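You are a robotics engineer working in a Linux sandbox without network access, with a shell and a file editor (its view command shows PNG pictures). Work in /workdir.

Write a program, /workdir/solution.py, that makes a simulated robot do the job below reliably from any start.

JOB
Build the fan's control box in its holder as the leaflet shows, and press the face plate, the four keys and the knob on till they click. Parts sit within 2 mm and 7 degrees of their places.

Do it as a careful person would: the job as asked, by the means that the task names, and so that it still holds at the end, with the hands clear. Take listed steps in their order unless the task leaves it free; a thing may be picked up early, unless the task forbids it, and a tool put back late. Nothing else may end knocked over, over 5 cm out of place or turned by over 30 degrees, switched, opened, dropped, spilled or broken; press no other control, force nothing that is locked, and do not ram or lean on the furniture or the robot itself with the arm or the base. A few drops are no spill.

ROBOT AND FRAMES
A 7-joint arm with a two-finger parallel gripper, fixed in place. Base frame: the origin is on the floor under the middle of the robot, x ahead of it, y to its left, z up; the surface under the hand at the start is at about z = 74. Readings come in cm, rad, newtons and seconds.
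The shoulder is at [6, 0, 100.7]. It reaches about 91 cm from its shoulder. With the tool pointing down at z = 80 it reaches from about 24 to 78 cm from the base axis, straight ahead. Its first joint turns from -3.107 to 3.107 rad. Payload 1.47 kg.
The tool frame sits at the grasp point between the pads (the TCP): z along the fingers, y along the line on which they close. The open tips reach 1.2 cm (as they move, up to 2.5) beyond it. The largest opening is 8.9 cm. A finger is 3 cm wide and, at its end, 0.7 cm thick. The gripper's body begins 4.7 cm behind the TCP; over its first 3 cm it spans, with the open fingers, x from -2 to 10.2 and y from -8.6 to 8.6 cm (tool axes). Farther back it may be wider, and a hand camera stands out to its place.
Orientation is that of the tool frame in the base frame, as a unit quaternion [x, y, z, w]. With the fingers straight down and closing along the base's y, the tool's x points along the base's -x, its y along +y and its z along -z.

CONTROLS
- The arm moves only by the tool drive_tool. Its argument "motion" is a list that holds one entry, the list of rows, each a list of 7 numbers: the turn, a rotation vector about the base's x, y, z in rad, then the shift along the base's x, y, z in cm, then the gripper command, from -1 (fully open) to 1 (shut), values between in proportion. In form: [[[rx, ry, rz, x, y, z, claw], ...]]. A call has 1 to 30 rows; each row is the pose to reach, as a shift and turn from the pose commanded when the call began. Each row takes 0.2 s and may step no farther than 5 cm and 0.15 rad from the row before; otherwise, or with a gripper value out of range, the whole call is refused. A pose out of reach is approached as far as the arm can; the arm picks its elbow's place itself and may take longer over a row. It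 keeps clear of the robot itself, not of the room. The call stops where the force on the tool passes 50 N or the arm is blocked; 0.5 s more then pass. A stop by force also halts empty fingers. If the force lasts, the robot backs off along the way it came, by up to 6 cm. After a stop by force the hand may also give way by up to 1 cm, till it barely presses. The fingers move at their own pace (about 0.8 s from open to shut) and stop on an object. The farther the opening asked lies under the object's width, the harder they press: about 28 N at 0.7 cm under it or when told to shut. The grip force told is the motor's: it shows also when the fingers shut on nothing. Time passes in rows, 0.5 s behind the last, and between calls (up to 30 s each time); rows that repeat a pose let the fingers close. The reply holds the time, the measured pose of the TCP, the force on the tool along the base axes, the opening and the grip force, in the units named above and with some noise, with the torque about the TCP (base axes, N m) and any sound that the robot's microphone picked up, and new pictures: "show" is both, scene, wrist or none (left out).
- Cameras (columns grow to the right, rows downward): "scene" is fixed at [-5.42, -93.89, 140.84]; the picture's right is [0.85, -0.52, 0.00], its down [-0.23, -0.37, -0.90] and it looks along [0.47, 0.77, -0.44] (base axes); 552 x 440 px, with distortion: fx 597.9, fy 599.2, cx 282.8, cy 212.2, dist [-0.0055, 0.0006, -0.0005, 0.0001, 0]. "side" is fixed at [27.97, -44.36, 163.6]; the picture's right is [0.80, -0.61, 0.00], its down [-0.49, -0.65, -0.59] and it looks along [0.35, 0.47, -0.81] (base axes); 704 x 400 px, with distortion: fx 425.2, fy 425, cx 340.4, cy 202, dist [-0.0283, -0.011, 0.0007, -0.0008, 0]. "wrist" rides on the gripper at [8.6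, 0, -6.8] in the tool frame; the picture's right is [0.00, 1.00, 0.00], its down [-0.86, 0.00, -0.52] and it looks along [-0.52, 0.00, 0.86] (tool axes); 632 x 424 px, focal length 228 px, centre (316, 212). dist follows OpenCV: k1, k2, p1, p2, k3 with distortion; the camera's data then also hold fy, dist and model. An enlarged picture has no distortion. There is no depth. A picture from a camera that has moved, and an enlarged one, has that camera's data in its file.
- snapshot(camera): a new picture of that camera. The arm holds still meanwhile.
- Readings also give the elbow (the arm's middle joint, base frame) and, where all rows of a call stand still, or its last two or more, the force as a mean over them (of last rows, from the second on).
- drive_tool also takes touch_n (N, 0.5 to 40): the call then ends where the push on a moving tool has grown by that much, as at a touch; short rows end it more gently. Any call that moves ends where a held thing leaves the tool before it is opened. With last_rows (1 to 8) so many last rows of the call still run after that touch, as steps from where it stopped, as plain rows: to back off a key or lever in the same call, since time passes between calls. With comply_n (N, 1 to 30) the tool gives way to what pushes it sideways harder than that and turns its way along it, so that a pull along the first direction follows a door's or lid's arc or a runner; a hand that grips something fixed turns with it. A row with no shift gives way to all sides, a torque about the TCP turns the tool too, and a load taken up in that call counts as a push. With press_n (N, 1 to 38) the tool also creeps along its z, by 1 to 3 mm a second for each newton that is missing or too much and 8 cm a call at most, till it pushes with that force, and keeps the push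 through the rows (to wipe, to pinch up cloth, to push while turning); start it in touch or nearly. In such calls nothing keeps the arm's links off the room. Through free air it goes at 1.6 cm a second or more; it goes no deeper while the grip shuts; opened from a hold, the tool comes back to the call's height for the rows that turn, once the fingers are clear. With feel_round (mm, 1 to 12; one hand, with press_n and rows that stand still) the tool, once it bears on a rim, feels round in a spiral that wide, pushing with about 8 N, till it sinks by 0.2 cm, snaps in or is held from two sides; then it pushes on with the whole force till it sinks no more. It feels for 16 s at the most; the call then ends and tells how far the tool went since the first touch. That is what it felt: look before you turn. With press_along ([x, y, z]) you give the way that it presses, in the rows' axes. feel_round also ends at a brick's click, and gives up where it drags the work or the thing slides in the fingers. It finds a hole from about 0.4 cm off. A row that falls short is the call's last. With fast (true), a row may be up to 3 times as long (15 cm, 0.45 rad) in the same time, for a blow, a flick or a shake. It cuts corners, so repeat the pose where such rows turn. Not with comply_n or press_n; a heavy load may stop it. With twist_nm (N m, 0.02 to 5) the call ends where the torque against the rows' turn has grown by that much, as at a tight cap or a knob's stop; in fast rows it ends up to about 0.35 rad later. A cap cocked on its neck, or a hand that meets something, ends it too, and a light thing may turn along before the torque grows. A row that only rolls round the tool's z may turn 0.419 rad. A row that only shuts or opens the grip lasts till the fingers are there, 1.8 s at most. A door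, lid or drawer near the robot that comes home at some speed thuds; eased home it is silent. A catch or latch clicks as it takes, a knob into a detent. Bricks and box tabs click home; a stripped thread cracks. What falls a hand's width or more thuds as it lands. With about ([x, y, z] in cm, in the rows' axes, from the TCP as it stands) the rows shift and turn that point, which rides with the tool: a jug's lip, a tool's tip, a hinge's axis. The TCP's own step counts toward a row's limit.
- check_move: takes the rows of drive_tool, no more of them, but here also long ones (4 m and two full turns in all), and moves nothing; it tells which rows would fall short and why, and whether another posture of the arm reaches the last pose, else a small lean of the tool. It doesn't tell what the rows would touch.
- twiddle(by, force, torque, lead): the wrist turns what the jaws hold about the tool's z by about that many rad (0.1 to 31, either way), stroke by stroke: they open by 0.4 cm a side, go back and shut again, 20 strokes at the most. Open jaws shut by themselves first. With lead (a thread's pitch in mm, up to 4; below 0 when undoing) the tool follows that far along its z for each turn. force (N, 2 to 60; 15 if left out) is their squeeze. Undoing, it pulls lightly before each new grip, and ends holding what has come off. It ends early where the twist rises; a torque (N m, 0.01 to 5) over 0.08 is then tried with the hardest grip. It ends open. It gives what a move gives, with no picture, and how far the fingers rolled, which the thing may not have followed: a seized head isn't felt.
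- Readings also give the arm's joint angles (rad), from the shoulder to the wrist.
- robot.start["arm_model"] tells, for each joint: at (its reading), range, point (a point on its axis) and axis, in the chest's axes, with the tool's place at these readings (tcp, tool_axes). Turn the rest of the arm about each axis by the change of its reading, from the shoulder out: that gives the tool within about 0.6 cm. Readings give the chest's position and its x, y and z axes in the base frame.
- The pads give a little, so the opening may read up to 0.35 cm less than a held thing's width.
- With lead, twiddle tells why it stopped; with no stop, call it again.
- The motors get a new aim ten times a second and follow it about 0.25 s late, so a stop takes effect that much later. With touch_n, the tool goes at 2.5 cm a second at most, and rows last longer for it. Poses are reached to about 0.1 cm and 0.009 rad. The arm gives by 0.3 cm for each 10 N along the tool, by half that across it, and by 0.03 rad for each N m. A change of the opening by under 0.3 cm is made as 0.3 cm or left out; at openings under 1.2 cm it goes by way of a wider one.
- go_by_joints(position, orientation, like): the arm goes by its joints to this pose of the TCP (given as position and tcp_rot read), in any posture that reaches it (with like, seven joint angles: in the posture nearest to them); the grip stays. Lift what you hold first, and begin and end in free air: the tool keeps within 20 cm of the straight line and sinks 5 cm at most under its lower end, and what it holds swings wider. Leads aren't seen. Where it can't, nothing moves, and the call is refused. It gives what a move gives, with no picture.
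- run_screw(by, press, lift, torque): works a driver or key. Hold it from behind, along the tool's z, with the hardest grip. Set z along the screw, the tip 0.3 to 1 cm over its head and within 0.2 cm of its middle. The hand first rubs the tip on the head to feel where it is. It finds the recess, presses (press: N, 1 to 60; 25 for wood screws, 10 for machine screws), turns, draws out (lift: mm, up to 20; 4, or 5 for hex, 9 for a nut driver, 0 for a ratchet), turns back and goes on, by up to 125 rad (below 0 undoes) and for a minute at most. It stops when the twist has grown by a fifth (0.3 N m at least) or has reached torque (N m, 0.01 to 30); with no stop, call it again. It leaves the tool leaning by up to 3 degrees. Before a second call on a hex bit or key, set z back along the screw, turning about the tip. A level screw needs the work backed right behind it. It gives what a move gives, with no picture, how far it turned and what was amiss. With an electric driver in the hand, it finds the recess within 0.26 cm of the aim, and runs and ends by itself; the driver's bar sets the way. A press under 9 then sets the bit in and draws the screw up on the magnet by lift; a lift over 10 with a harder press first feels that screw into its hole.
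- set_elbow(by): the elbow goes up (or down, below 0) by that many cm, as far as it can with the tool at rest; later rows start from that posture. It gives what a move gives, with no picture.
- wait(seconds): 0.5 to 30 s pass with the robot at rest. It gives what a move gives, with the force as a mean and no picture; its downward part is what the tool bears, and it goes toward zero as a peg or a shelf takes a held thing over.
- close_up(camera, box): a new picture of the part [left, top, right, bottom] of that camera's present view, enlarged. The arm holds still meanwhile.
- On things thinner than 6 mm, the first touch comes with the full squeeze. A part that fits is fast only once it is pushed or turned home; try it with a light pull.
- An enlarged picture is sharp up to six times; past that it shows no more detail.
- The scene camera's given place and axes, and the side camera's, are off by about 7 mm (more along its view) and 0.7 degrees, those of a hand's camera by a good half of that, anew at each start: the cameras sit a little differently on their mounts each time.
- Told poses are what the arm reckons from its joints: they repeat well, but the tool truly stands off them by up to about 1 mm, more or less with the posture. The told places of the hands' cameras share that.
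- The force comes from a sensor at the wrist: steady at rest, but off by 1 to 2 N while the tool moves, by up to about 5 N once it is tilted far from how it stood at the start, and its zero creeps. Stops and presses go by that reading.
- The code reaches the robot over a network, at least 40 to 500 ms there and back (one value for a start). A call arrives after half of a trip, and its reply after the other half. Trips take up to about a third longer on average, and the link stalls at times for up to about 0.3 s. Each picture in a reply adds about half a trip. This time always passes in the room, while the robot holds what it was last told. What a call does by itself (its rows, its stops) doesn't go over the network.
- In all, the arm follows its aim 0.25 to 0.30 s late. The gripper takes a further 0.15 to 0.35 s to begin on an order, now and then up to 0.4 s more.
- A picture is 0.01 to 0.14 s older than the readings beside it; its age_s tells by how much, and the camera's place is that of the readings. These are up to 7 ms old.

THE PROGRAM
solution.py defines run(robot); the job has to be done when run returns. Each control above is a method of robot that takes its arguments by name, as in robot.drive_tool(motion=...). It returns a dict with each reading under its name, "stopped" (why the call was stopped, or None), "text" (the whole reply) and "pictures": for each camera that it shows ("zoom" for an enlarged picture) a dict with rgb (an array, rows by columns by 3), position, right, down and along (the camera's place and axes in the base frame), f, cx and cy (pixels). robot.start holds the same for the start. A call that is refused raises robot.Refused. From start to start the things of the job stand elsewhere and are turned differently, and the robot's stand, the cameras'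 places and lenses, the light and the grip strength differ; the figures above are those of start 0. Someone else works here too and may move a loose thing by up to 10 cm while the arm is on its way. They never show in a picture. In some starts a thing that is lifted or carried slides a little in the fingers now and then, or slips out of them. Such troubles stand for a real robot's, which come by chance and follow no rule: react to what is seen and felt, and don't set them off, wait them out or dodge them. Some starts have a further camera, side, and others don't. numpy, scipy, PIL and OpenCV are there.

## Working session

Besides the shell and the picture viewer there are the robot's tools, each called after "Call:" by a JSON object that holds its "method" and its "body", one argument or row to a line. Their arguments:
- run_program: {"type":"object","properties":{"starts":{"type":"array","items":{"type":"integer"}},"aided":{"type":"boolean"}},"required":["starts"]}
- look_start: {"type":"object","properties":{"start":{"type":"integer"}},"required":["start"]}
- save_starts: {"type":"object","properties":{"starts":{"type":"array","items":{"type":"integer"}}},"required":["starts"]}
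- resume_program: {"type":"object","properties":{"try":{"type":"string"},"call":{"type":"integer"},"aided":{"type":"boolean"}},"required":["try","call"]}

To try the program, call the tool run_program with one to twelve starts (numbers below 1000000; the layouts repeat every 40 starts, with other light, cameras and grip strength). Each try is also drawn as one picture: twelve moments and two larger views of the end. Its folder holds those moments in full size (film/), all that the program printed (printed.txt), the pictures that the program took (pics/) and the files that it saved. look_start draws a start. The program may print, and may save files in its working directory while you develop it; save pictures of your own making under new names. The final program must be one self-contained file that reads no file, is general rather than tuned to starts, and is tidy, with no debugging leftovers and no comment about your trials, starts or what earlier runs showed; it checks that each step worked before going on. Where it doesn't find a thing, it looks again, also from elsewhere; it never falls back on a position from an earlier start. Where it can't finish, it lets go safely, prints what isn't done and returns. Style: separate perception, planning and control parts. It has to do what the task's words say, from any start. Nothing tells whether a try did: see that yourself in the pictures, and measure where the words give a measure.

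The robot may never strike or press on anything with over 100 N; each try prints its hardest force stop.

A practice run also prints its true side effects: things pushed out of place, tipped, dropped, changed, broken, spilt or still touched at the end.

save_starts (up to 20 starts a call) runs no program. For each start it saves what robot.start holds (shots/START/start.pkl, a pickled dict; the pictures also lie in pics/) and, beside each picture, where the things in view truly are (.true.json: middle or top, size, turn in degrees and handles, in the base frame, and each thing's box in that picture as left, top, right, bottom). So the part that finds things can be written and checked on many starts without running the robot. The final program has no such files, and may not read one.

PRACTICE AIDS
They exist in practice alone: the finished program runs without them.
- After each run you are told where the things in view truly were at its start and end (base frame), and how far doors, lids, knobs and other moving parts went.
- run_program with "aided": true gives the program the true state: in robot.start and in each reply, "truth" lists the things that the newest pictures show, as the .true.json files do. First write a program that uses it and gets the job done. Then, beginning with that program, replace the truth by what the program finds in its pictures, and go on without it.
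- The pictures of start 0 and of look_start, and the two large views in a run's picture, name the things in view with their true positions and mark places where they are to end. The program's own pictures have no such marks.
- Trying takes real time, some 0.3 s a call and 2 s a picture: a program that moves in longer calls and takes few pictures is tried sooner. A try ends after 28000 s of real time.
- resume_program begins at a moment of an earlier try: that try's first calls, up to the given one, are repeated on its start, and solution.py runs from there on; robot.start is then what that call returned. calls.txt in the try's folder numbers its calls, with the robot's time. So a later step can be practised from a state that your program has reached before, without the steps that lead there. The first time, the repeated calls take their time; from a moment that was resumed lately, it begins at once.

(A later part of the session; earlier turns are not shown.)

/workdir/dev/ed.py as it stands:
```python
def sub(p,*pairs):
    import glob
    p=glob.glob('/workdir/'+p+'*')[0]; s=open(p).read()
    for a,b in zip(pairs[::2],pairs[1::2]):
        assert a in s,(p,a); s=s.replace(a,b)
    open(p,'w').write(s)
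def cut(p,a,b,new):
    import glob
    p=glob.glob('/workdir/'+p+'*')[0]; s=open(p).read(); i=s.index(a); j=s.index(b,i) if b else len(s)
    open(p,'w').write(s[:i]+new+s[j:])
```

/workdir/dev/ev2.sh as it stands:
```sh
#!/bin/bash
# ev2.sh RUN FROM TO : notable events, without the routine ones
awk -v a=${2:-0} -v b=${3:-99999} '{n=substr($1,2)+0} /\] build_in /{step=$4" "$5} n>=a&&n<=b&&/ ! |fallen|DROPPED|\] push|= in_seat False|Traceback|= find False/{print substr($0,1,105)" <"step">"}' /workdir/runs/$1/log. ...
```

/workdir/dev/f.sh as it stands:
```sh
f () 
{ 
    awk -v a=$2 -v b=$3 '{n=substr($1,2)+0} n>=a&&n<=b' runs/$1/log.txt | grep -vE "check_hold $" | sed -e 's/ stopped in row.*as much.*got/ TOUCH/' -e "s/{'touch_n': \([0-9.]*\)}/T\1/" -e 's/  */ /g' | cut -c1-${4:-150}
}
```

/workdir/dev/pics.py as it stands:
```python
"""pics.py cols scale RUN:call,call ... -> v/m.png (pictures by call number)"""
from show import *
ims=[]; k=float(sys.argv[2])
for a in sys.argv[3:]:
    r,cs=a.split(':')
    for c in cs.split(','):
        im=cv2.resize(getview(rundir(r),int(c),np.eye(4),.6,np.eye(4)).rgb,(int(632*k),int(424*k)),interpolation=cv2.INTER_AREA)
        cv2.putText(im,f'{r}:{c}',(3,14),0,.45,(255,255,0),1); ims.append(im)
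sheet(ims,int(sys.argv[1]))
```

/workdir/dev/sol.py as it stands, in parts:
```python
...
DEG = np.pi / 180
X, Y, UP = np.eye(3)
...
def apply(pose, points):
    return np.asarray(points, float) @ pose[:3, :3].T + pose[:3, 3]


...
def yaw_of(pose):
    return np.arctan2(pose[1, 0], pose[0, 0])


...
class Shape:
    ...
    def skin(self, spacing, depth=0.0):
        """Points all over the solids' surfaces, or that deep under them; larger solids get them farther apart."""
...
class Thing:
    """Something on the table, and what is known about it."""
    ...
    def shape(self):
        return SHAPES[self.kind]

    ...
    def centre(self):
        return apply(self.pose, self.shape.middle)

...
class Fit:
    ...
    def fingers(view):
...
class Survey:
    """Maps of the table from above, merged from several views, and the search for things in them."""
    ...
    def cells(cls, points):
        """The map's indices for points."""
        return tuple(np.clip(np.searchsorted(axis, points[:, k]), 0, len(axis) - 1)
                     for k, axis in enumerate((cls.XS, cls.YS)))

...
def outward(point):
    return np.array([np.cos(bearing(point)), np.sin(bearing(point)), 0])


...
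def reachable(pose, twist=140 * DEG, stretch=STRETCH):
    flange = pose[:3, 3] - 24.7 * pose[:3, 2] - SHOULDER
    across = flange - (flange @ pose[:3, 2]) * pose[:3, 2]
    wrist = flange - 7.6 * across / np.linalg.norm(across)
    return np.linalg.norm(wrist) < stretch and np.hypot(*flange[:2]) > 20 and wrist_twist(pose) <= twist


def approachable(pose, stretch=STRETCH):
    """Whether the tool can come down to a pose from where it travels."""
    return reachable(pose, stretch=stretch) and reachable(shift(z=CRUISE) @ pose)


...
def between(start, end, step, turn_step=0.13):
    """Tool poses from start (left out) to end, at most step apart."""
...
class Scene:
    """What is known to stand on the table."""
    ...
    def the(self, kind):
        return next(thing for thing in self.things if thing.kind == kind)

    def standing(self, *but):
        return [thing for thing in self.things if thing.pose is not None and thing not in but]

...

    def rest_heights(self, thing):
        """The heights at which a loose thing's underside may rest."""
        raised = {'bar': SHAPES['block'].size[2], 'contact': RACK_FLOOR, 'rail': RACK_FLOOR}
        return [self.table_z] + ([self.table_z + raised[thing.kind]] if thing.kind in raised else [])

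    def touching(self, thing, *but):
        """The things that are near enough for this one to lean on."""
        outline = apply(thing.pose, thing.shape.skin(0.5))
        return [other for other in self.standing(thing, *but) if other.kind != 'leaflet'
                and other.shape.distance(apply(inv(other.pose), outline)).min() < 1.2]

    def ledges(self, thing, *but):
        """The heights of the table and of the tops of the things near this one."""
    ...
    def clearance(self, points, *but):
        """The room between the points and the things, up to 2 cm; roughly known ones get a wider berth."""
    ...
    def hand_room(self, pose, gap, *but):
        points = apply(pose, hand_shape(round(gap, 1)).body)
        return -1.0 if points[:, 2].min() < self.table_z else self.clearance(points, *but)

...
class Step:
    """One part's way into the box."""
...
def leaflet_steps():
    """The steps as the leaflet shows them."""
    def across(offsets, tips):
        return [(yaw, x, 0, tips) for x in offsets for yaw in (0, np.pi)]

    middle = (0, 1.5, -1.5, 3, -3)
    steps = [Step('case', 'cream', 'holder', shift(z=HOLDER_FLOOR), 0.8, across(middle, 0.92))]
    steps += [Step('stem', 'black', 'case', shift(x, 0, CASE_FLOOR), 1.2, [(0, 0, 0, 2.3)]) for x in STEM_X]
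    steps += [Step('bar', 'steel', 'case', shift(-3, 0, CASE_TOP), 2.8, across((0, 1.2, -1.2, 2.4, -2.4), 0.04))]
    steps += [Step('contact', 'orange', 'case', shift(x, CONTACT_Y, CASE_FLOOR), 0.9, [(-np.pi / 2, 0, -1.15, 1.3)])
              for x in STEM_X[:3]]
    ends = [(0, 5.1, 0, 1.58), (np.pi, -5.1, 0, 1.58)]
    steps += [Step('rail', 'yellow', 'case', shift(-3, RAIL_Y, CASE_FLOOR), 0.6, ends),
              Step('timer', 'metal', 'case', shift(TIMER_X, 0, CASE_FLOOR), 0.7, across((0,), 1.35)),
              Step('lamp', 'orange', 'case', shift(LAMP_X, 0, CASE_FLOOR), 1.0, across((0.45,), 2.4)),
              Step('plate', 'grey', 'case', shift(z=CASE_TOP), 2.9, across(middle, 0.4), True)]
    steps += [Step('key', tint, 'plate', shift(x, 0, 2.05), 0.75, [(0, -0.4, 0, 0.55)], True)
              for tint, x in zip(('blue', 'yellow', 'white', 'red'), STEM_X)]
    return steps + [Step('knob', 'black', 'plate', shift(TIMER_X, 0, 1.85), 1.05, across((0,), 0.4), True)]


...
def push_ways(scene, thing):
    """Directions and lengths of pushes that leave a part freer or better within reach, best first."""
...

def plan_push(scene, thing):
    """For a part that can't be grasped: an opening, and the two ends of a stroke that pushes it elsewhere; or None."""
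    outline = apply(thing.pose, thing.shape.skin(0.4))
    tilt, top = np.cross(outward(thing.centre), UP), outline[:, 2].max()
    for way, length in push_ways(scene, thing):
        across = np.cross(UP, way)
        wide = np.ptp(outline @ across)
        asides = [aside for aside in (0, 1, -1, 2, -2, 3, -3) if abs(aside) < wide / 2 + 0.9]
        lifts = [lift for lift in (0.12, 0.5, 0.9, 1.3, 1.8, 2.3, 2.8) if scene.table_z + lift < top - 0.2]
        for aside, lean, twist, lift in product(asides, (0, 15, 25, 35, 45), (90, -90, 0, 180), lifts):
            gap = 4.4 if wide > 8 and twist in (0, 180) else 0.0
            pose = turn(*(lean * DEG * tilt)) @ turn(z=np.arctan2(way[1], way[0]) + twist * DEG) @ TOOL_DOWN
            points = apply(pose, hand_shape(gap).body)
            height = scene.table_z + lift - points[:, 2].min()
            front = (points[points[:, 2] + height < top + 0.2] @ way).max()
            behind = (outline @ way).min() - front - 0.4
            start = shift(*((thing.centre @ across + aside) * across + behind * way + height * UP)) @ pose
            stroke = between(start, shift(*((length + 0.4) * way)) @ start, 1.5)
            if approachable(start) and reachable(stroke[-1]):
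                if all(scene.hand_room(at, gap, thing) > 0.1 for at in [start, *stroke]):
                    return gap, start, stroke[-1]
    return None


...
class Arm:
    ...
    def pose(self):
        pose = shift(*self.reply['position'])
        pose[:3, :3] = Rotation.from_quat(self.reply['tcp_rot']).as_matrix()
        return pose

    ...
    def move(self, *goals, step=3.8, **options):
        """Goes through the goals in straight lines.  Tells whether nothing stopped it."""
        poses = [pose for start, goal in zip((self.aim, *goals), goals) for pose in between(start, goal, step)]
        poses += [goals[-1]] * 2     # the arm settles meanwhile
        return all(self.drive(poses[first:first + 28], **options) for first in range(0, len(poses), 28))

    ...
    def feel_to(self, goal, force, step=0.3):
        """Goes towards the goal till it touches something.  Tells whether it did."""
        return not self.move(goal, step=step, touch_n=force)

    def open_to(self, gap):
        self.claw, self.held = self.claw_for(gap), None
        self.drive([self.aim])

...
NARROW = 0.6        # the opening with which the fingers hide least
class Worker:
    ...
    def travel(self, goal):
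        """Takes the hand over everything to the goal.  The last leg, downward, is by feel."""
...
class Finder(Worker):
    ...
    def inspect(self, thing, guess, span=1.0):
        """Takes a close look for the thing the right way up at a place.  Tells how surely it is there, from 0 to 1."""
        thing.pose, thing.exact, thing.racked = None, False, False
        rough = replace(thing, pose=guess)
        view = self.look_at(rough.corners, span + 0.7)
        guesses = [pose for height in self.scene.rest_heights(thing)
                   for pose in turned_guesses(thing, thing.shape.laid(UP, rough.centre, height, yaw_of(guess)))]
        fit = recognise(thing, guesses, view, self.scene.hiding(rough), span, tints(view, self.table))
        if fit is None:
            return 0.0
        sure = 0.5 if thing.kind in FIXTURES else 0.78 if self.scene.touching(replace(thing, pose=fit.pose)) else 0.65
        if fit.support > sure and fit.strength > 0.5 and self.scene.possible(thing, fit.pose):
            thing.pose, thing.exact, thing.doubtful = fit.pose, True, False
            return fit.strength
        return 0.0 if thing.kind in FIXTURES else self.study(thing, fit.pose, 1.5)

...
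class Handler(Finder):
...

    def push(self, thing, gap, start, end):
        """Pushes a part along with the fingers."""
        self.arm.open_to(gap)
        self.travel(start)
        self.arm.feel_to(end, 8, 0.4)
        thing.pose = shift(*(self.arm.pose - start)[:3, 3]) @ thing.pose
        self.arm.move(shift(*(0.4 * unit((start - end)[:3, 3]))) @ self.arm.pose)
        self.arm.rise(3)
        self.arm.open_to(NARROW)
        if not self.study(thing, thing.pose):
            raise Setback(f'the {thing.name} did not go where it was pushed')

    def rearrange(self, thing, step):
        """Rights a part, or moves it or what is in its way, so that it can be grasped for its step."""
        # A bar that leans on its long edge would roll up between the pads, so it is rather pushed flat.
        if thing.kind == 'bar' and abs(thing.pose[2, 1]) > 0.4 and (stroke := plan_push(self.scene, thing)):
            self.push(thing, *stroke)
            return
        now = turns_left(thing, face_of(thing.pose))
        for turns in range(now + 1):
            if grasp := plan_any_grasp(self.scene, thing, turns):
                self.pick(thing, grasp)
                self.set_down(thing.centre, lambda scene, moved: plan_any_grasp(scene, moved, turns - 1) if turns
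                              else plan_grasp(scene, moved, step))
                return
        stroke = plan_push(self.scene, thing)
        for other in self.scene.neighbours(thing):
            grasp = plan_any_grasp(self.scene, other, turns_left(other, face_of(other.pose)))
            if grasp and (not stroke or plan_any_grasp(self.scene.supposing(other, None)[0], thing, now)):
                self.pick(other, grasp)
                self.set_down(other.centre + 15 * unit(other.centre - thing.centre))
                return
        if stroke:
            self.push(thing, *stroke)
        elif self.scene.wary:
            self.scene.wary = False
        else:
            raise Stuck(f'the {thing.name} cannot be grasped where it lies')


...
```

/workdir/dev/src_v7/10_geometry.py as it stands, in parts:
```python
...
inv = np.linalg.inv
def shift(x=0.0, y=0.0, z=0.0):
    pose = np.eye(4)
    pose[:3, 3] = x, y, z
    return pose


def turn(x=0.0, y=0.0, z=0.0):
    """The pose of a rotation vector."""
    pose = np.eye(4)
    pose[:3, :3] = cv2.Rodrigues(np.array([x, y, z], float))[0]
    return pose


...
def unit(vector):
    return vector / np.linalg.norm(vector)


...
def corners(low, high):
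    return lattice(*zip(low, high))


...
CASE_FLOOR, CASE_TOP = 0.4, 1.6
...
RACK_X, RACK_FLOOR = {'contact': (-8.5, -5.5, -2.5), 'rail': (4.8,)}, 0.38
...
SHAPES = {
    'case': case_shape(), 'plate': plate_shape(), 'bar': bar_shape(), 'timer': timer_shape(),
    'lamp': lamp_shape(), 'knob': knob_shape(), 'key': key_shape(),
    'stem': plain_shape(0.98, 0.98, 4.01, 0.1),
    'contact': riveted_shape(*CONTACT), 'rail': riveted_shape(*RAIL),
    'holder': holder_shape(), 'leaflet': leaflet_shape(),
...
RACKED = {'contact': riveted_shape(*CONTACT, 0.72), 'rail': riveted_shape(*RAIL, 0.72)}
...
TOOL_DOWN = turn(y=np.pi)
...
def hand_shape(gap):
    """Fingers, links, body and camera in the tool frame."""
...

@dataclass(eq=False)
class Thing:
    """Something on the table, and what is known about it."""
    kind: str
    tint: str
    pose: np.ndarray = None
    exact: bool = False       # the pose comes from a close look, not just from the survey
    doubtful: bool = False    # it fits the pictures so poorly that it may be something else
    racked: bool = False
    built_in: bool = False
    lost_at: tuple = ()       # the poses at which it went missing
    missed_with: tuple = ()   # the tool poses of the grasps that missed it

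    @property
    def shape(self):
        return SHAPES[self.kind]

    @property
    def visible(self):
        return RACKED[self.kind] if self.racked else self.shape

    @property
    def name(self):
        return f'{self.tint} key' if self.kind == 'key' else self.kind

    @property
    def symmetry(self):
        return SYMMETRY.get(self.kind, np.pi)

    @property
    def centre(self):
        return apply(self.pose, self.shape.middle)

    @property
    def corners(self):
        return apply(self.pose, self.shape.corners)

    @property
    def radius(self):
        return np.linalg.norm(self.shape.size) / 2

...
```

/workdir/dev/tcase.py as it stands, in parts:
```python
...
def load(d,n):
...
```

```bash
cd /workdir; python3 dev/pics.py 2 1.0 046_start55:196,199,213,215 ; python3 - <<'E'
import json,glob
for s in range(30):
    fs=glob.glob(f'shots/{s}/**/*.true.json',recursive=True)
    seen={}
    for f in fs:
        d=json.load(open(f)); d=d['things'] if isinstance(d,dict) else d
        for t in d: seen[t['name']]=t
    b=[t for n,t in seen.items() if 'bar' in n or 'block' in n]
    print(s,[(t['name'],t.get('centre'),t.get('yaw'),t.get('tilt')) for t in b])
E
```

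```text
0 [('steel latch bar', [72.5, -0.7, 75.1], -89.0, 0)]
1 [('steel latch bar', [63.9, 4.2, 74.2], -95.0, 0)]
2 [('steel latch bar', [73.2, 8.0, 74.2], -98.0, 0)]
3 [('steel latch bar', [67.4, 4.3, 75.1], -89.0, 0)]
4 [('steel latch bar', [70.4, -2.4, 74.2], -84.0, 0)]
5 [('steel latch bar', [69.3, -2.0, 74.2], -87.0, 0)]
6 [('steel latch bar', [76.7, -3.6, 74.2], -60.0, 0)]
7 [('steel latch bar', [76.8, -2.9, 74.2], -93.0, 0)]
8 [('steel latch bar', [71.0, 4.4, 74.2], -98.0, 0)]
9 [('steel latch bar', [64.3, -0.9, 74.2], -86.0, 0)]
10 [('steel latch bar', [72.5, -10.5, 75.1], -90.0, 0)]
11 [('steel latch bar', [68.6, -4.5, 74.2], -86.0, 0)]
12 [('steel latch bar', [72.6, 20.9, 74.2], -86.0, 0)]
13 [('steel latch bar', [71.0, 11.9, 74.2], -63.0, 0)]
14 [('steel latch bar', [74.5, 6.5, 74.2], -104.0, 0)]
15 [('steel latch bar', [66.9, 20.6, 74.8], -83.0, 8)]
16 [('steel latch bar', [68.6, 7.7, 74.2], -90.0, 0)]
17 [('steel latch bar', [73.8, 1.7, 74.2], -88.0, 0)]
18 [('steel latch bar', [68.6, -8.3, 74.2], -90.0, 0)]
19 [('steel latch bar', [74.3, 11.6, 74.2], -97.0, 0)]
20 [('steel latch bar', [65.3, 8.3, 74.2], -78.0, 0)]
21 [('steel latch bar', [73.7, -11.5, 74.7], -90.0, 33)]
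22 [('steel latch bar', [69.1, -3.5, 74.2], -89.0, 0)]
23 [('steel latch bar', [69.1, -2.9, 74.2], -87.0, 0)]
24 [('steel latch bar', [72.1, 4.1, 74.2], -98.0, 0)]
25 [('steel latch bar', [74.3, -19.6, 74.2], -77.0, 0)]
26 [('steel latch bar', [67.5, -10.5, 75.1], -90.0, 0)]
27 [('steel latch bar', [73.2, -4.2, 74.2], -95.0, 0)]
28 [('steel latch bar', [67.5, -2.9, 75.1], -90.0, 0)]
29 [('steel latch bar', [68.3, -7.4, 74.2], -98.0, 0)]
```

View /workdir/v/m.png

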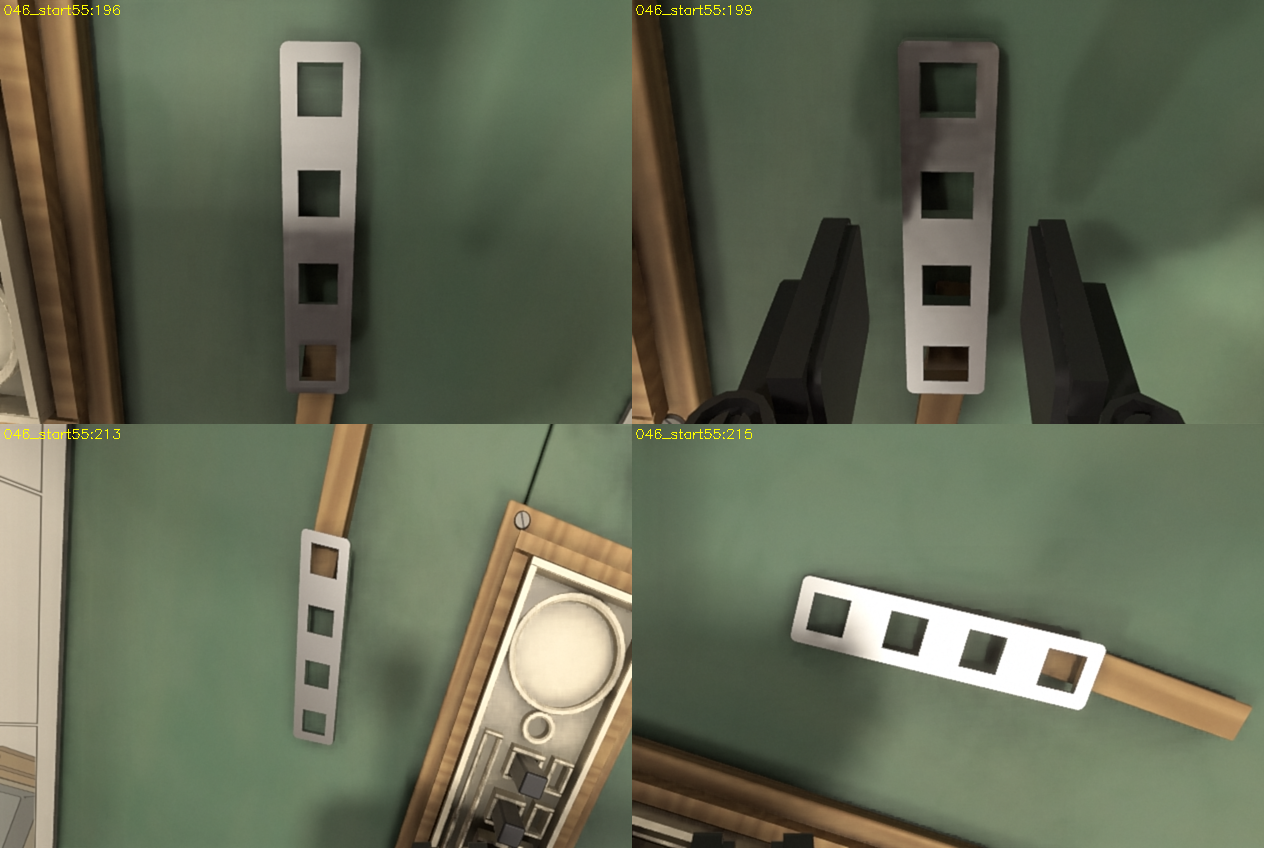

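```bash
cd /workdir; . dev/f.sh; f 046_start68 470 560 190 | grep -v RIVETS
```

```text
[470] fit#643 pick rail v[470] (-0.726,0.015,-3.236|179.73 t0.1,34.9) s0.68/0.68
[471] set_down 
[473] drive 15 T5 [66.56, -18.57, 79.25] F [-0.3, -0.1, 0.1] gap 0.4 
[474] TRUTH brass contact rail off(tool) [-0.05 -0.05 0.31] yaw -90.0 tilt 0
[474] fit#644 follow_slide rail v[474] (-0.846,-0.029,-3.206|179.92 t0.1,34.6) s0.70/0.69
[474] SLIDE rail [ 0.12 -0.04 -0.03] -0.3
[475] drive 3 [66.47, -18.54, 79.23] [0.676, -0.674, -0.212, -0.212] F [-0.3, -0.1, 0.1] gap 0.4 
[476] drive 25 T2 [66.56, -18.51, 77.27] F [-0.3, -0.2, 0.7] gap 0.4 TOUCH
[477] drive 1 [66.55, -18.51, 77.27] F [-0.3, -0.4, 0.4] gap 1.6 
[478] look_again rail
[478] study rail (66.590,-17.377,74.164|-89.91)
[484] fit#724 fallen rail c[ 66.6 -17.1 75.2] up[ 0. 0. -1.] s0.90 true[-0.1 -0. -0.1] tilt 0
[484] tell_way_up rail
[486] fit#725 rivet_evidence rail v[486] (66.567,-17.101,74.170|89.85) s0.97/0.97
[488] fit#726 rivet_evidence rail v[488] (66.562,-17.064,74.167|89.91 t0.0,0.1) s0.99/0.99
[488] = study 0.8990452112569735
[488] = look_again 0.8990452112569735
[488] pick rail grasp(5.100,0.000,4.052|0.00) w0.4 o1.8
[489] drive 1 [77.14, -11.01, 86.93] F [0.0, 0.0, 0.3] gap 1.89 
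[489] look_over rail (66.603,-12.000,78.216|89.88)
[491] fit#727 look_over rail v[491] (66.556,-17.101,74.164|89.47) s0.79/0.79
[493] drive 10 T5 [66.58, -12.02, 79.56] F [0.3, 0.2, 0.7] gap 1.89 
[494] fit#728 pinpoint rail v[491, 494] (66.671,-16.710,73.427|89.54 t4.1,-1.3) s0.68/0.70
[494] fit#729 pinpoint rail v[491, 494] (66.648,-17.007,74.468|89.41 t4.1,-1.3) s0.61/0.61
[494] fit#730 pinpoint rail v[491, 494] (66.596,-17.049,74.532|89.32) s0.57/0.58
[494] = look_over True
[494] lower_round rail grasp(5.100,0.000,4.052|0.00) w0.4 o1.8
[495] drive 3 [66.67, -11.94, 79.58] [-0.702, 0.713, 0.002, 0.002] F [0.2, -0.1, 0.4] gap 1.89 
[496] drive 6 T3 [66.67, -11.97, 78.58] F [0.0, 0.0, 0.3] gap 1.89 
[496] = lower_round True
[497] drive 1 [66.71, -11.95, 78.71] F [0.5, -0.1, 2.8] gap 0.0 
[498] drive 1 [66.67, -11.95, 78.58] F [-0.1, 0.1, 0.3] gap 1.79 
[499] ! pick Setback the rail is not where it was
[500] drive 1 [66.67, -11.95, 81.58] F [0.2, 0.0, 0.3] gap 0.6 
[506] recheck 
[506] search 
[506] find rail 
[506] = find False
[506] find rail 
[506] study rail (66.596,-17.049,74.532|89.32)
[512] fit#824 fallen rail c[ 67.5 -17.1 74.3] up[ 0. 1. -0.] s0.88 true[-0. 0. -0.1] tilt 90
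[512] tell_way_up rail
[514] fit#825 rivet_evidence rail v[514] (66.31,-17.08,74.33| up[0. 1. 0.] z[ 1. -0.02 0. ]) s0.75/0.75
[516] fit#826 rivet_evidence rail v[516] (66.31,-17.08,74.33| up[0. 1. 0.] z[ 1. -0.02 0. ]) s0.74/0.74
[516] = study 0.8755695656832584
[516] = find True
[516] rearrange rail yellow rail x-3.0
[516] pick rail grasp(1.45,2.48,1.15| up[ 0. -1. 0.] z[0.87 0.5 0. ]) w2.3 o3.7 up[1. 0. 0.]
[517] drive 1 [60.73, -15.21, 86.97] F [0.0, 0.0, 0.4] gap 3.68 
[517] look_over rail (67.53,-15.66,76.84| up[-0.87 0. 0.5 ] z[0.02 0.87 0.5 ])
[519] fit#827 look_over rail v[519] (66.34,-16.93,74.36| up[ 0. 1. -0.] z[ 1. -0.02 -0. ]) s0.74/0.74
[521] drive 13 T5 [67.51, -15.63, 77.81] F [1.2, 0.0, 0.5] gap 3.68 
[522] fit#828 pinpoint rail v[519, 522] (66.39,-16.89,74.02| up[-0.1 0.99 -0.03] z[ 1. -0.03 -0.03]) s0.71/0.72
[522] fit#829 pinpoint rail v[519, 522] (66.34,-16.62,74.84| up[-0.1 0.99 -0.03] z[ 1. -0.03 -0.03]) s0.32/0.35
[522] fit#830 pinpoint rail v[519, 522] (66.34,-16.70,74.73| up[ 0. 1. -0.] z[ 1. -0.02 -0. ]) s0.42/0.38
[522] = look_over True
[522] lower_round rail grasp(1.45,2.48,1.15| up[ 0. -1. 0.] z[0.87 0.5 0. ]) w2.3 o3.7 up[1. 0. 0.]
[523] drive 3 [67.53, -15.25, 77.84] [-0.606, 0.617, -0.351, -0.359] F [1.2, 0.1, 0.3] gap 3.68 
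[524] drive 5 T3 [67.55, -15.28, 77.17] F [1.2, 0.0, 0.6] gap 3.68 
[524] = lower_round True
[525] drive 1 [67.55, -15.28, 77.17] F [1.4, 0.0, 0.3] gap 0.0 
[526] drive 1 [67.55, -15.29, 77.17] F [1.3, -0.1, 0.3] gap 3.68 
[527] ! pick Setback the rail is not where it was
[527] ! rearrange Setback the rail is not where it was
[528] drive 1 [67.52, -15.27, 80.17] F [1.4, 0.2, 0.4] gap 0.6 
[534] recheck 
[534] search 
[534] find rail 
[534] = find False
[534] find rail 
[534] study rail (66.34,-16.70,74.73| up[-0. 1. 0.] z[-1. 0.02 0. ])
[540] fit#907 fallen rail c[ 67.5 -17.1 74.3] up[0. 1. 0.] s0.89 true[ 0. 0. -0.1] tilt 90
[540] tell_way_up rail
[542] fit#908 rivet_evidence rail v[542] (66.30,-17.08,74.34| up[0. 1. 0.] z[ 1. -0.02 0. ]) s0.74/0.74
[544] fit#909 rivet_evidence rail v[544] (66.30,-17.08,74.34| up[0. 1. 0.] z[ 1. -0.02 0. ]) s0.75/0.75
[544] = study 0.8863550180147183
[544] = find True
[544] rearrange rail yellow rail x-3.0
[544] pick rail grasp(1.45,2.48,1.15| up[ 0. -1. 0.] z[0.87 0.5 0. ]) w2.3 o3.7 up[1. 0. 0.]
[545] drive 1 [60.74, -15.23, 86.99] F [0.0, 0.1, 0.2] gap 3.68 
[545] look_over rail (67.52,-15.67,76.84| up[-0.87 -0. 0.5 ] z[0.02 0.87 0.5 ])
[547] fit#910 look_over rail v[547] (66.32,-16.92,74.36| up[0. 1. 0.] z[ 1. -0.02 0. ]) s0.65/0.64
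[549] drive 13 T5 [67.53, -15.66, 77.74] F [1.2, 0.1, 0.5] gap 3.68 
[550] fit#911 pinpoint rail v[547, 550] (66.42,-16.93,73.77| up[ 0.03 1. -0.02] z[ 1. -0.02 -0.02]) s0.51/0.61
[550] fit#912 pinpoint rail v[547, 550] (66.38,-16.87,74.52| up[ 0.03 1. -0.02] z[ 1. -0.01 -0.02]) s0.57/0.56
[550] fit#913 pinpoint rail v[547, 550] (66.38,-16.92,74.35| up[-0. 1. -0.] z[ 1. -0.02 -0. ]) s0.65/0.71
[550] = look_over True
[550] lower_round rail grasp(1.45,2.48,1.15| up[ 0. -1. 0.] z[0.87 0.5 0. ]) w2.3 o3.7 up[1. 0. 0.]
[551] drive 3 [67.61, -15.58, 77.74] [-0.607, 0.617, -0.351, -0.356] F [1.2, 0.2, 0.4] gap 3.68 
[552] drive 4 T3 [67.58, -15.43, 77.35] F [1.3, 0.1, 0.3] gap 3.68 
[553] drive 15 T2 [67.52, -15.43, 76.54] F [1.4, 0.2, 0.8] gap 3.68 TOUCH
[554] drive 3 [67.53, -15.43, 76.67] [-0.607, 0.618, -0.35, -0.357] F [1.4, 0.1, 0.4] gap 3.68 
[554] = lower_round True
[555] drive 1 [67.53, -15.43, 76.66] F [1.4, 0.3, 0.2] gap 2.27 
[556] fit#914 pick rail v[556] (1.22,1.15,-2.46| up[0.87 0.5 0. ] z[-0. -1. 0.]) s0.76/0.76
[557] set_down 
[560] drive 11 T5 [67.74, -15.34, 82.01] F [0.8, 0.2, -0.1] gap 2.27 
```

```bash
cd /workdir; grep -n "class Thing" -A75 src/10_geometry.py; grep -n "rail\|RACKED\|RACK_" src/10_geometry.py
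```

```text
484:class Thing:
485-    """Something on the table, and what is known about it."""
486-    kind: str
487-    tint: str
488-    pose: np.ndarray = None
489-    exact: bool = False       # the pose comes from a close look, not just from the survey
490-    doubtful: bool = False    # it fits the pictures so poorly that it may be something else
491-    racked: bool = False
492-    built_in: bool = False
493-    lost_at: tuple = ()       # the poses at which it went missing
494-    missed_with: tuple = ()   # the tool poses of the grasps that missed it
495-
496-    @property
497-    def shape(self):
498-        return SHAPES[self.kind]
499-
500-    @property
501-    def visible(self):
502-        return RACKED[self.kind] if self.racked else self.shape
503-
504-    @property
505-    def name(self):
506-        return f'{self.tint} key' if self.kind == 'key' else self.kind
507-
508-    @property
509-    def symmetry(self):
510-        return SYMMETRY.get(self.kind, np.pi)
511-
512-    @property
513-    def centre(self):
514-        return apply(self.pose, self.shape.middle)
515-
516-    @property
517-    def corners(self):
518-        return apply(self.pose, self.shape.corners)
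519-
520-    @property
521-    def radius(self):
522-        return np.linalg.norm(self.shape.size) / 2
523-
524-    def lose(self, pose):
525-        self.pose, self.lost_at = None, (*self.lost_at, pose)
526-
527-    def eludes(self, tool):
528-        """Whether grasps with about that pose of the tool have missed it more than once."""
529-        offs = [inv(tool) @ other for other in self.missed_with]
530-        return sum(np.linalg.norm([*off[:3, 3], *4 * rotation_of(off)]) < 1.0 for off in offs) > 1
531-
532-    def right_way_up(self, pose):
533-        """Of the poses in which the part looks the same, one that has its z up or, if it lies, its y."""
534-        if self.kind in REVERSIBLE and pose[2, 2] < -0.7:
535-            return self.shape.flipped(pose)
536-        if self.symmetry == 0 and abs(pose[2, 2]) < 0.9:
537-            return pose @ turn(z=np.arctan2(-pose[2, 0], pose[2, 1]))
538-        return pose
539-
281:# Places of the contacts and the rail along their rack, and the depth of its slots.
282:RACK_X, RACK_FLOOR = {'contact': (-8.5, -5.5, -2.5), 'rail': (4.8,)}, 0.38
283:# Places of the rivets along the contacts and the rail, and their height.
284:RIVETS, RIVET_Z = {'contact': [0], 'rail': [-3.6, -1.2, 1.2, 3.6]}, 1.75
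387:    """A contact or the rail, from some height up."""
403:CONTACT, RAIL = (1.19, 0.51, RIVETS['contact']), (8.78, 0.39, RIVETS['rail'])
408:    'contact': riveted_shape(*CONTACT), 'rail': riveted_shape(*RAIL),
415:RACKED = {'contact': riveted_shape(*CONTACT, 0.72), 'rail': riveted_shape(*RAIL, 0.72)}
422:TUMBLES = {'case': [-UP], 'stem': [Y], 'contact': [Y, X], 'rail': [Y], 'timer': [Y], 'lamp': [Y],
427:INMATES = {'plate': ('stem', 'bar', 'contact', 'rail', 'timer', 'lamp'), 'bar': ('stem',), 'key': ('stem',),
430:SHEENS = {'contact': ('red', 'glare'), 'rail': ('glare',), 'bar': ('glare',), 'timer': ('glare',),
502:        return RACKED[self.kind] if self.racked else self.shape
```

```bash
cd /workdir; cat dev/ed.py dev/tplan.py dev/build.sh; dev/ev2.sh 046_start21 | tail -20; ls runs/046_start21 | head -30
```

```text
def sub(p,*pairs):
    import glob
    p=glob.glob('/workdir/'+p+'*')[0]; s=open(p).read()
    for a,b in zip(pairs[::2],pairs[1::2]):
        assert a in s,(p,a); s=s.replace(a,b)
    open(p,'w').write(s)
def cut(p,a,b,new):
    import glob
    p=glob.glob('/workdir/'+p+'*')[0]; s=open(p).read(); i=s.index(a); j=s.index(b,i) if b else len(s)
    open(p,'w').write(s[:i]+new+s[j:])
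from sol import *
import glob,json,sys,time
def truth(s):
    n={}
    for f in glob.glob(f'../shots/{s}/pics/*.true.json'):
        for t in json.load(open(f))['things']: n[(t['name'],tuple(t['centre']))]=t
    return list(n.values())
def scene_of(s):
    sc=Scene(74); T=truth(s)
    for t in T:
        n=t['name']; k=next(k for k in ('stem','case','lamp','bar','rail','contact','timer','plate','key') if k in n)
        tint={'stem':'black','case':'cream','lamp':'orange','bar':'steel','rail':'yellow','contact':'orange','timer':'metal','plate':'grey'}.get(k) or n.split()[0]
        z=t['foot_top_z'][0]; sc.things.append(Thing(k,tint,place(*t['centre'][:2],74 if z<74.2 else z,t['yaw']*DEG),True))
    r=sc.the('rail').pose[:2,3]; h=r-(2.5,-30.3)
    for k,d,yaw in (('holder',(0,0),-90),('contact rack',(2.5,-25.5),-90),('spare rack',(-4,-25),-90),('block',(11.5,-8.7),-90),('leaflet',(23,1.5),-90)):
        sc.things.append(Thing(k,'wood',place(*(h+d),74,yaw*DEG),True))
    return sc
if __name__=='__main__':
  for s in map(int,sys.argv[1:]):
    sc=scene_of(s); out=[]; t0=time.time()
    for st in leaflet_steps():
        ps=[t for t in sc.standing() if (t.kind,t.tint)==(st.kind,st.tint) and not t.built_in]
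        if not ps: continue
        gs=[(t,plan_grasp(sc,t,st)) for t in ps]; t,g=next((x for x in gs if x[1]),gs[0])
        if not g:
            g=plan_any_grasp(sc,t); r=np.hypot(*(t.pose[:2,3]-SHOULDER[:2]))
            if g:
                sp=next(plan_set_down(sc,t,inv(g.tool),t.centre,g.opening),None)
                out.append(f'{t.name} r{r:.0f} lean{np.linalg.norm(lean_and_roll(g.tool)[0])/DEG:.0f} w{g.width:.1f}'+('' if sp is not None else ' NOSPOT'))
            else: out.append(f'**{t.name} r{r:.0f} at {t.pose[:2,3]} rel.yaw {wrap(yaw_of(t.pose)-bearing(t.centre),np.pi)/DEG:.0f} NONE**')
        t.pose=sc.the(st.base).pose@st.seat; t.built_in=True
    print(s,'; '.join(out),f'{time.time()-t0:.0f}s')
#!/bin/bash
# build.sh [dbg [STOP_AFTER|- [state.pkl]]]
cd /workdir; cat src/*.py > dev/sol.py; cp dev/sol.py solution.py
if [ "$1" == dbg ]; then cat dev/debug.py >> solution.py
  if [ -n "$2" ] && [ "$2" != - ]; then echo "STOP_AFTER = $2" >> solution.py; fi
  if [ -n "$3" ]; then python3 -c "
import sys,zlib,base64,pickle; b=open('$3','rb').read(); print('RESUME =',base64.b64encode(zlib.compress(b))); print('resume at call',pickle.loads(b)['call'],file=sys.stderr)" >> solution.py; fi
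fi
python3 -m py_compile solution.py
[54] #135 bar c[ 73.7 -11.4 74.7] up[-0. -0.55 0.84] s0.85 true[ 0. -0.1 -0. ] tilt 33 <>
[211] push bar 0.0 (73.707,-4.702,77.077|-90.39 t-2.5,-14.8) (73.694,-15.102,77.077|-90.39 t-2.5,-14.8) <bar x-3.0>
[222] ! push Setback the bar did not go where it was pushed <bar x-3.0>
[229] = find False <bar x-3.0>
[235] #297 bar c[ 74.2 -12.3 74.2] up[-0. -0. 1.] s0.88 true[ 0. -0.1 0. ] tilt 0 <bar x-3.0>
[235] push bar 0.0 (74.148,-5.699,76.534|-89.86) (74.171,-15.099,76.534|-89.86) <bar x-3.0>
[249] #352 bar c[ 74.1 -21.2 74.2] up[-0. 0. 1.] s0.82 true[-0. -0.1 0. ] tilt 0 <bar x-3.0>
[358] DROPPED 4 [64.75, -22.55, 84.57] <rail x-3.0>
[369] = find False <rail x-3.0>
[375] #486 rail c[ 66.6 -27.9 74.2] up[-0. 1. -0.] s0.71 true[ 0. -0.1 0. ] tilt 90 <rail x-3.0>
[385] #585 rail c[ 66.6 -27.9 74.1] up[ 0. -1. 0.] s0.82 true[ 0. -0.1 0.1] tilt 90 <rail x-3.0>
[411] ! rearrange Stuck the rail cannot be grasped where it lies <rail x-3.0>
[411] ! build_in Stuck the rail cannot be grasped where it lies <rail x-3.0>
calls.txt
film
film.png
fits.pkl
log.txt
pics
printed.txt
solution.py
state00.pkl
state01.pkl
state02.pkl
state03.pkl
state04.pkl
state05.pkl
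state06.pkl
state07.pkl
state08.pkl
state09.pkl
state10.pkl
```

```bash
cd /workdir; . dev/f.sh; f 046_start21 375 411 170| grep -v "drive\|RIVETS"; python3 dev/pics.py 2 1.0 046_start21:371,373,375,389
```

```text
[375] fit#486 fallen rail c[ 66.6 -27.9 74.2] up[-0. 1. -0.] s0.71 true[ 0. -0.1 0. ] tilt 90
[375] tell_way_up rail
[377] fit#487 rivet_evidence rail v[377] (67.74,-27.98,74.17| up[-0. 1. 0.] z[-1. 0.05 0. ]) s0.72/0.72
[379] fit#488 rivet_evidence rail v[379] (67.72,-27.97,74.17| up[-0. 1. -0.] z[-1. 0.05 -0. ]) s0.75/0.75
[379] = study 0.7075068129491955
[379] study rail (65.35,-27.65,74.15| up[0. 1. 0.] z[ 1. -0.09 0. ])
[385] fit#585 fallen rail c[ 66.6 -27.9 74.1] up[ 0. -1. 0.] s0.82 true[ 0. -0.1 0.1] tilt 90
[385] tell_way_up rail
[387] fit#586 rivet_evidence rail v[387] (67.70,-27.99,74.07| up[-0. -1. -0.] z[-1. 0.05 -0. ]) s0.87/0.86
[389] fit#587 rivet_evidence rail v[389] (67.71,-28.00,74.08| up[-0. -1. -0.] z[-1. 0.05 -0. ]) s0.86/0.86
[389] = study 0.8207715204730986
[389] = find True
[389] rearrange rail yellow rail x-3.0
[389] pick knob grasp(0.000,-0.000,2.501|165.00) w3.1 o4.5 up[0. 0. 1.]
[390] look_over knob (67.429,-13.226,76.456|162.31)
[392] fit#588 look_over knob v[392] (67.454,-13.230,73.955|-4.48) s0.93/0.93
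[395] fit#589 pinpoint knob v[392, 395] (67.441,-13.201,74.080|-4.88 t0.8,0.2) s0.83/0.89
[395] fit#590 pinpoint knob v[392, 395] (67.444,-13.219,74.065|-4.89) s0.84/0.90
[395] = look_over True
[395] lower_round knob grasp(0.000,-0.000,2.501|165.00) w3.1 o4.5 up[0. 0. 1.]
[399] = lower_round True
[401] fit#591 pick knob v[401] (0.060,0.002,-2.445|-165.00) s0.74/0.70
[402] set_down 
[405] fit#592 follow_slide knob v[405] (0.020,0.001,-2.391|-165.00 t-0.0,0.1) s0.76/0.73
[409] look_again knob
[409] inspect knob (63.655,16.541,73.954|0.07)
[411] fit#593 recognise knob (63.677,16.525,73.954|2.85) s0.95/0.95
[411] = inspect 0.949287562323328
[411] = look_again 0.949287562323328
[411] rearrange rail yellow rail x-3.0
[411] rearrange rail yellow rail x-3.0
[411] ! rearrange Stuck the rail cannot be grasped where it lies
[411] ! build_in Stuck the rail cannot be grasped where it lies
[411] STATE 10 call 411 cpu 105 t 822.1 MB 369
```

View /workdir/v/m.png

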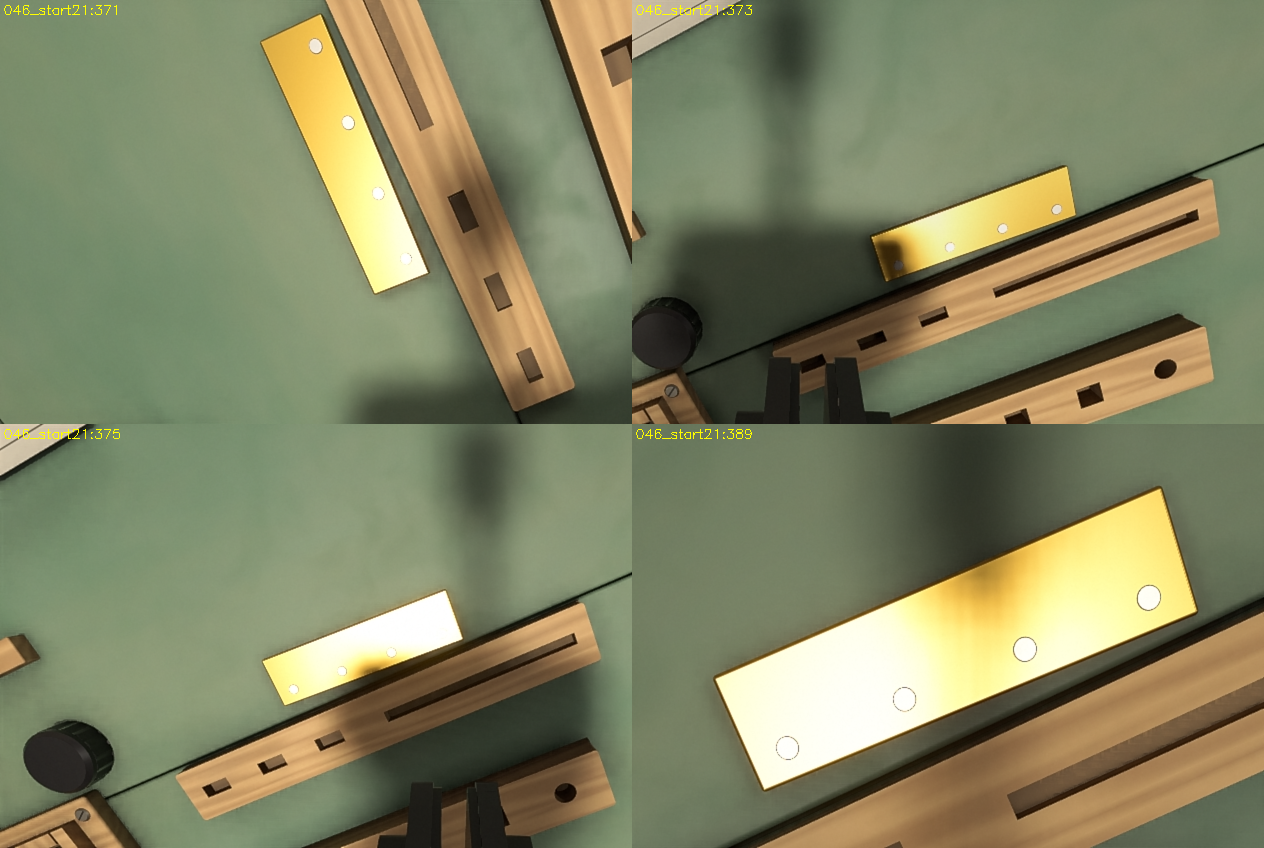

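```bash
cd /workdir; dev/build.sh; cd dev; cat > t21.py <<'E'
from tplan import *
import pickle
st=pickle.load(open('../runs/046_start21/state10.pkl','rb'))
sc=Scene(st['z']); sc.top=st['top']; sc.things=[Thing(**t) for t in st['things']]
r=sc.the('rail'); print(r.centre,r.pose[:3,:3].round(2))
for t in sc.standing():
    if not t.built_in: print(t.name,t.centre.round(1),round(yaw_of(t.pose)/DEG),t.exact)
outline = apply(r.pose, r.shape.skin(0.6)) + 0.15 * UP
side = r.pose[:3,0]
print('snug',sc.clearance(outline,r))
for sgn in (1,-1):
    print(sgn*side.round(2),[(l,round(sc.clearance(outline+l*sgn*side,r),2),int(sc.top[Survey.cells(outline+l*sgn*side)].all())) for l in range(1,20,2)])
print(push_ways(sc,r))
print(plan_push(sc,r))
E
python3 t21.py
```

```text
[ 66.55311208 -27.94828696  74.14930261] [[ 0.05 -0.   -1.  ]
 [ 1.    0.    0.05]
 [ 0.   -1.    0.  ]]
leaflet [84.7 -1.3 87.2] -88 False
holder [60.9 -2.  74.8] -90 True
contact rack [ 63.5 -27.4  74.5] -90 True
spare rack [ 57.  -26.9  74.8] 90 True
rail [ 66.6 -27.9  74.1] 87 True
plate [70.4 25.2 74.8] -82 True
timer [72.   5.2 76. ] 5 True
knob [63.7 16.5 74.7] 3 True
blue key [47.2 -0.5 74.7] 77 True
yellow key [40.2 -6.3 74.7] 118 True
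white key [68.8 -5.6 74.7] 173 True
red key [ 48.6 -25.5  74.7] 107 True
lamp [ 84.9 -33.7  75.7] -6 True
block [ 72.4 -10.5  74.4] 90 True
snug 0.4147412918350344
[0.05 1.   0.  ] [(1, np.float64(0.46), 1), (3, np.float64(0.56), 1), (5, np.float64(0.65), 1), (7, np.float64(0.74), 1), (9, np.float64(0.84), 1), (11, np.float64(0.67), 1), (13, np.float64(0.68), 1), (15, np.float64(0.68), 1), (17, np.float64(0.09), 1), (19, np.float64(-0.36), 1)]
[-0.05 -1.   -0.  ] [(1, np.float64(0.37), 1), (3, np.float64(0.27), 1), (5, np.float64(0.18), 1), (7, np.float64(0.18), 1), (9, np.float64(0.2), 1), (11, np.float64(0.19), 1), (13, np.float64(0.19), 1), (15, np.float64(1.11), 1), (17, 2.0, 1), (19, 2.0, 1)]
[(array([ 0.99886112, -0.04771236,  0.        ]), np.int64(2))]
None
```

```bash
cd /workdir; cp -r src dev/src_v8; cd dev; python3 - <<'E'
from ed import *
cut('src/40_','    def rest_heights','    def touching','''    def rest_heights(self, thing):
        """The heights at which a loose thing's underside may rest, about where it is."""
        heights = [self.table_z]
        if thing.kind == 'bar':
            heights.append(self.table_z + SHAPES['block'].size[2])
        elif thing.kind in RACKED:
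            rack = self.the('contact rack')
            if (np.abs(apply(inv(rack.pose), thing.centre)) < rack.shape.high)[:2].all():
                heights.append(self.table_z + RACK_FLOOR)
        return heights

''')
sub('src/60_','for height in self.scene.rest_heights(thing)\n','for height in self.scene.rest_heights(rough)\n')
sub('src/40_',"""    steps += [Step('bar', 'steel', 'case', shift(-3, 0, CASE_TOP), 2.8, across((0, 1.2, -1.2, 2.4, -2.4), 0.04))]
""","""    along = (0, 1.2, -1.2, 2.4, -2.4)
    steps += [Step('bar', 'steel', 'case', shift(-3, 0, CASE_TOP), 2.8, across(along, -0.15) + across(along, 0.04))]
""")
cut('src/40_','def plan_push(',None,'''@dataclass
class Stroke:
    """A level move of the fingers that shifts a part."""
    gap: float
    start: np.ndarray
    end: np.ndarray
    on_top: bool    # whether the tips draw it along from above, rather than push it from behind


def stroke_starts(scene, thing, way, on_top):
    """Openings and tool poses from which the fingers can shift a part along a way, best first."""
    outline, across = apply(thing.pose, thing.shape.skin(0.4)), np.cross(UP, way)
    tilt, top, wide = np.cross(outward(thing.centre), UP), outline[:, 2].max(), np.ptp(outline @ across)
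    asides = [aside for aside in (0, 1, -1, 2, -2, 3, -3) if abs(aside) < wide / 2 + 0.9]
    heights = [height for height in scene.table_z + np.array([0.12, 0.5, 0.9, 1.3, 1.8, 2.3, 2.8]) if height < top - 0.2]
    if on_top:
        asides, heights = [0], [top + 0.3]
    for aside, lean, twist, height in product(asides, (0, 15, 25, 35, 45), (90, -90, 0, 180), heights):
        gap = 4.4 if wide > 8 and twist in (0, 180) else 0.0
        pose = turn(*(lean * DEG * tilt)) @ turn(z=np.arctan2(way[1], way[0]) + twist * DEG) @ TOOL_DOWN
        points = apply(pose, hand_shape(gap).body)
        rise = height - points[:, 2].min()
        if on_top:
            ahead = (thing.centre - points[points[:, 2] + rise < height + 0.1].mean(0)) @ way
        else:
            ahead = (outline @ way).min() - (points[points[:, 2] + rise < top + 0.2] @ way).max() - 0.4
        yield gap, shift(*((thing.centre @ across + aside) * across + ahead * way + rise * UP)) @ pose


def plan_push(scene, thing):
    """A stroke that brings a part that can't be grasped elsewhere, or None."""
    ways, flat = push_ways(scene, thing), np.ptp(thing.corners[:, 2]) < 0.6
    for on_top, (way, length) in product((False, True) if flat else (False,), ways):
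        for gap, start in stroke_starts(scene, thing, way, on_top):
            poses = [start, *between(start, shift(*((length + 0.4) * way)) @ start, 1.5)]
            if approachable(start) and reachable(poses[-1]):
                if all(scene.hand_room(pose, gap, thing) > 0.1 for pose in poses):
                    return Stroke(gap, start, poses[-1], on_top)
    return None
''')
cut('src/60_','    def push(self','        self.arm.rise(3)\n        self.arm.open_to(NARROW)','''    def push(self, thing, stroke):
        """Shifts a part over the table with the fingers."""
        way = (stroke.end - stroke.start)[:3, 3]
        self.arm.open_to(stroke.gap)
        self.travel(stroke.start)
        if stroke.on_top:
            self.arm.feel_to(shift(z=-0.8) @ stroke.start, 2, 0.1)
            self.arm.move(shift(*way) @ self.arm.pose, step=0.2, press_n=4)
        else:
            self.arm.feel_to(stroke.end, 8, 0.4)
        thing.pose = shift(*(self.arm.pose - stroke.start)[:2, 3]) @ thing.pose
        self.arm.move(shift(*(0.4 * (UP if stroke.on_top else -unit(way)))) @ self.arm.pose)
''')
sub('src/60_','self.push(thing, *stroke)','self.push(thing, stroke)')
E
cd ..; dev/build.sh; cd dev; python3 t21.py | tail -12; python3 - <<'E'
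import pickle
st=pickle.load(open('../runs/046_start21/state10.pkl','rb')); st['k']=9; pickle.dump(st,open('st21.pkl','wb'))
E
grep -n "^def shift" -A4 ../src/10_geometry.py; sed -n 405,414p ../runs/046_start21/calls.txt | cut -c1-150
```

```text
        -2.79482870e+01],
       [-1.22464680e-16,  0.00000000e+00, -1.00000000e+00,
         7.71044527e+01],
       [ 0.00000000e+00,  0.00000000e+00,  0.00000000e+00,
         1.00000000e+00]]), end=array([[-4.77123594e-02, -9.98861117e-01,  5.84307882e-18,
         6.89503788e+01],
       [-9.98861117e-01,  4.77123594e-02,  1.22325207e-16,
        -2.80627966e+01],
       [-1.22464680e-16,  0.00000000e+00, -1.00000000e+00,
         7.71044527e+01],
       [ 0.00000000e+00,  0.00000000e+00,  0.00000000e+00,
         1.00000000e+00]]), on_top=True)
26:def shift(x=0.0, y=0.0, z=0.0):
27-    pose = np.eye(4)
28-    pose[:3, 3] = x, y, z
29-    return pose
30-
405 810.1 s close_up
406 811.5 s drive_tool
407 815.9 s drive_tool
408 817.4 s drive_tool
409 819.2 s drive_tool
410 822.1 s drive_tool
411 822.3 s close_up
```

```bash
cd /workdir; dev/build.sh dbg 10 dev/st21.pkl
```

```text
resume at call 411
```

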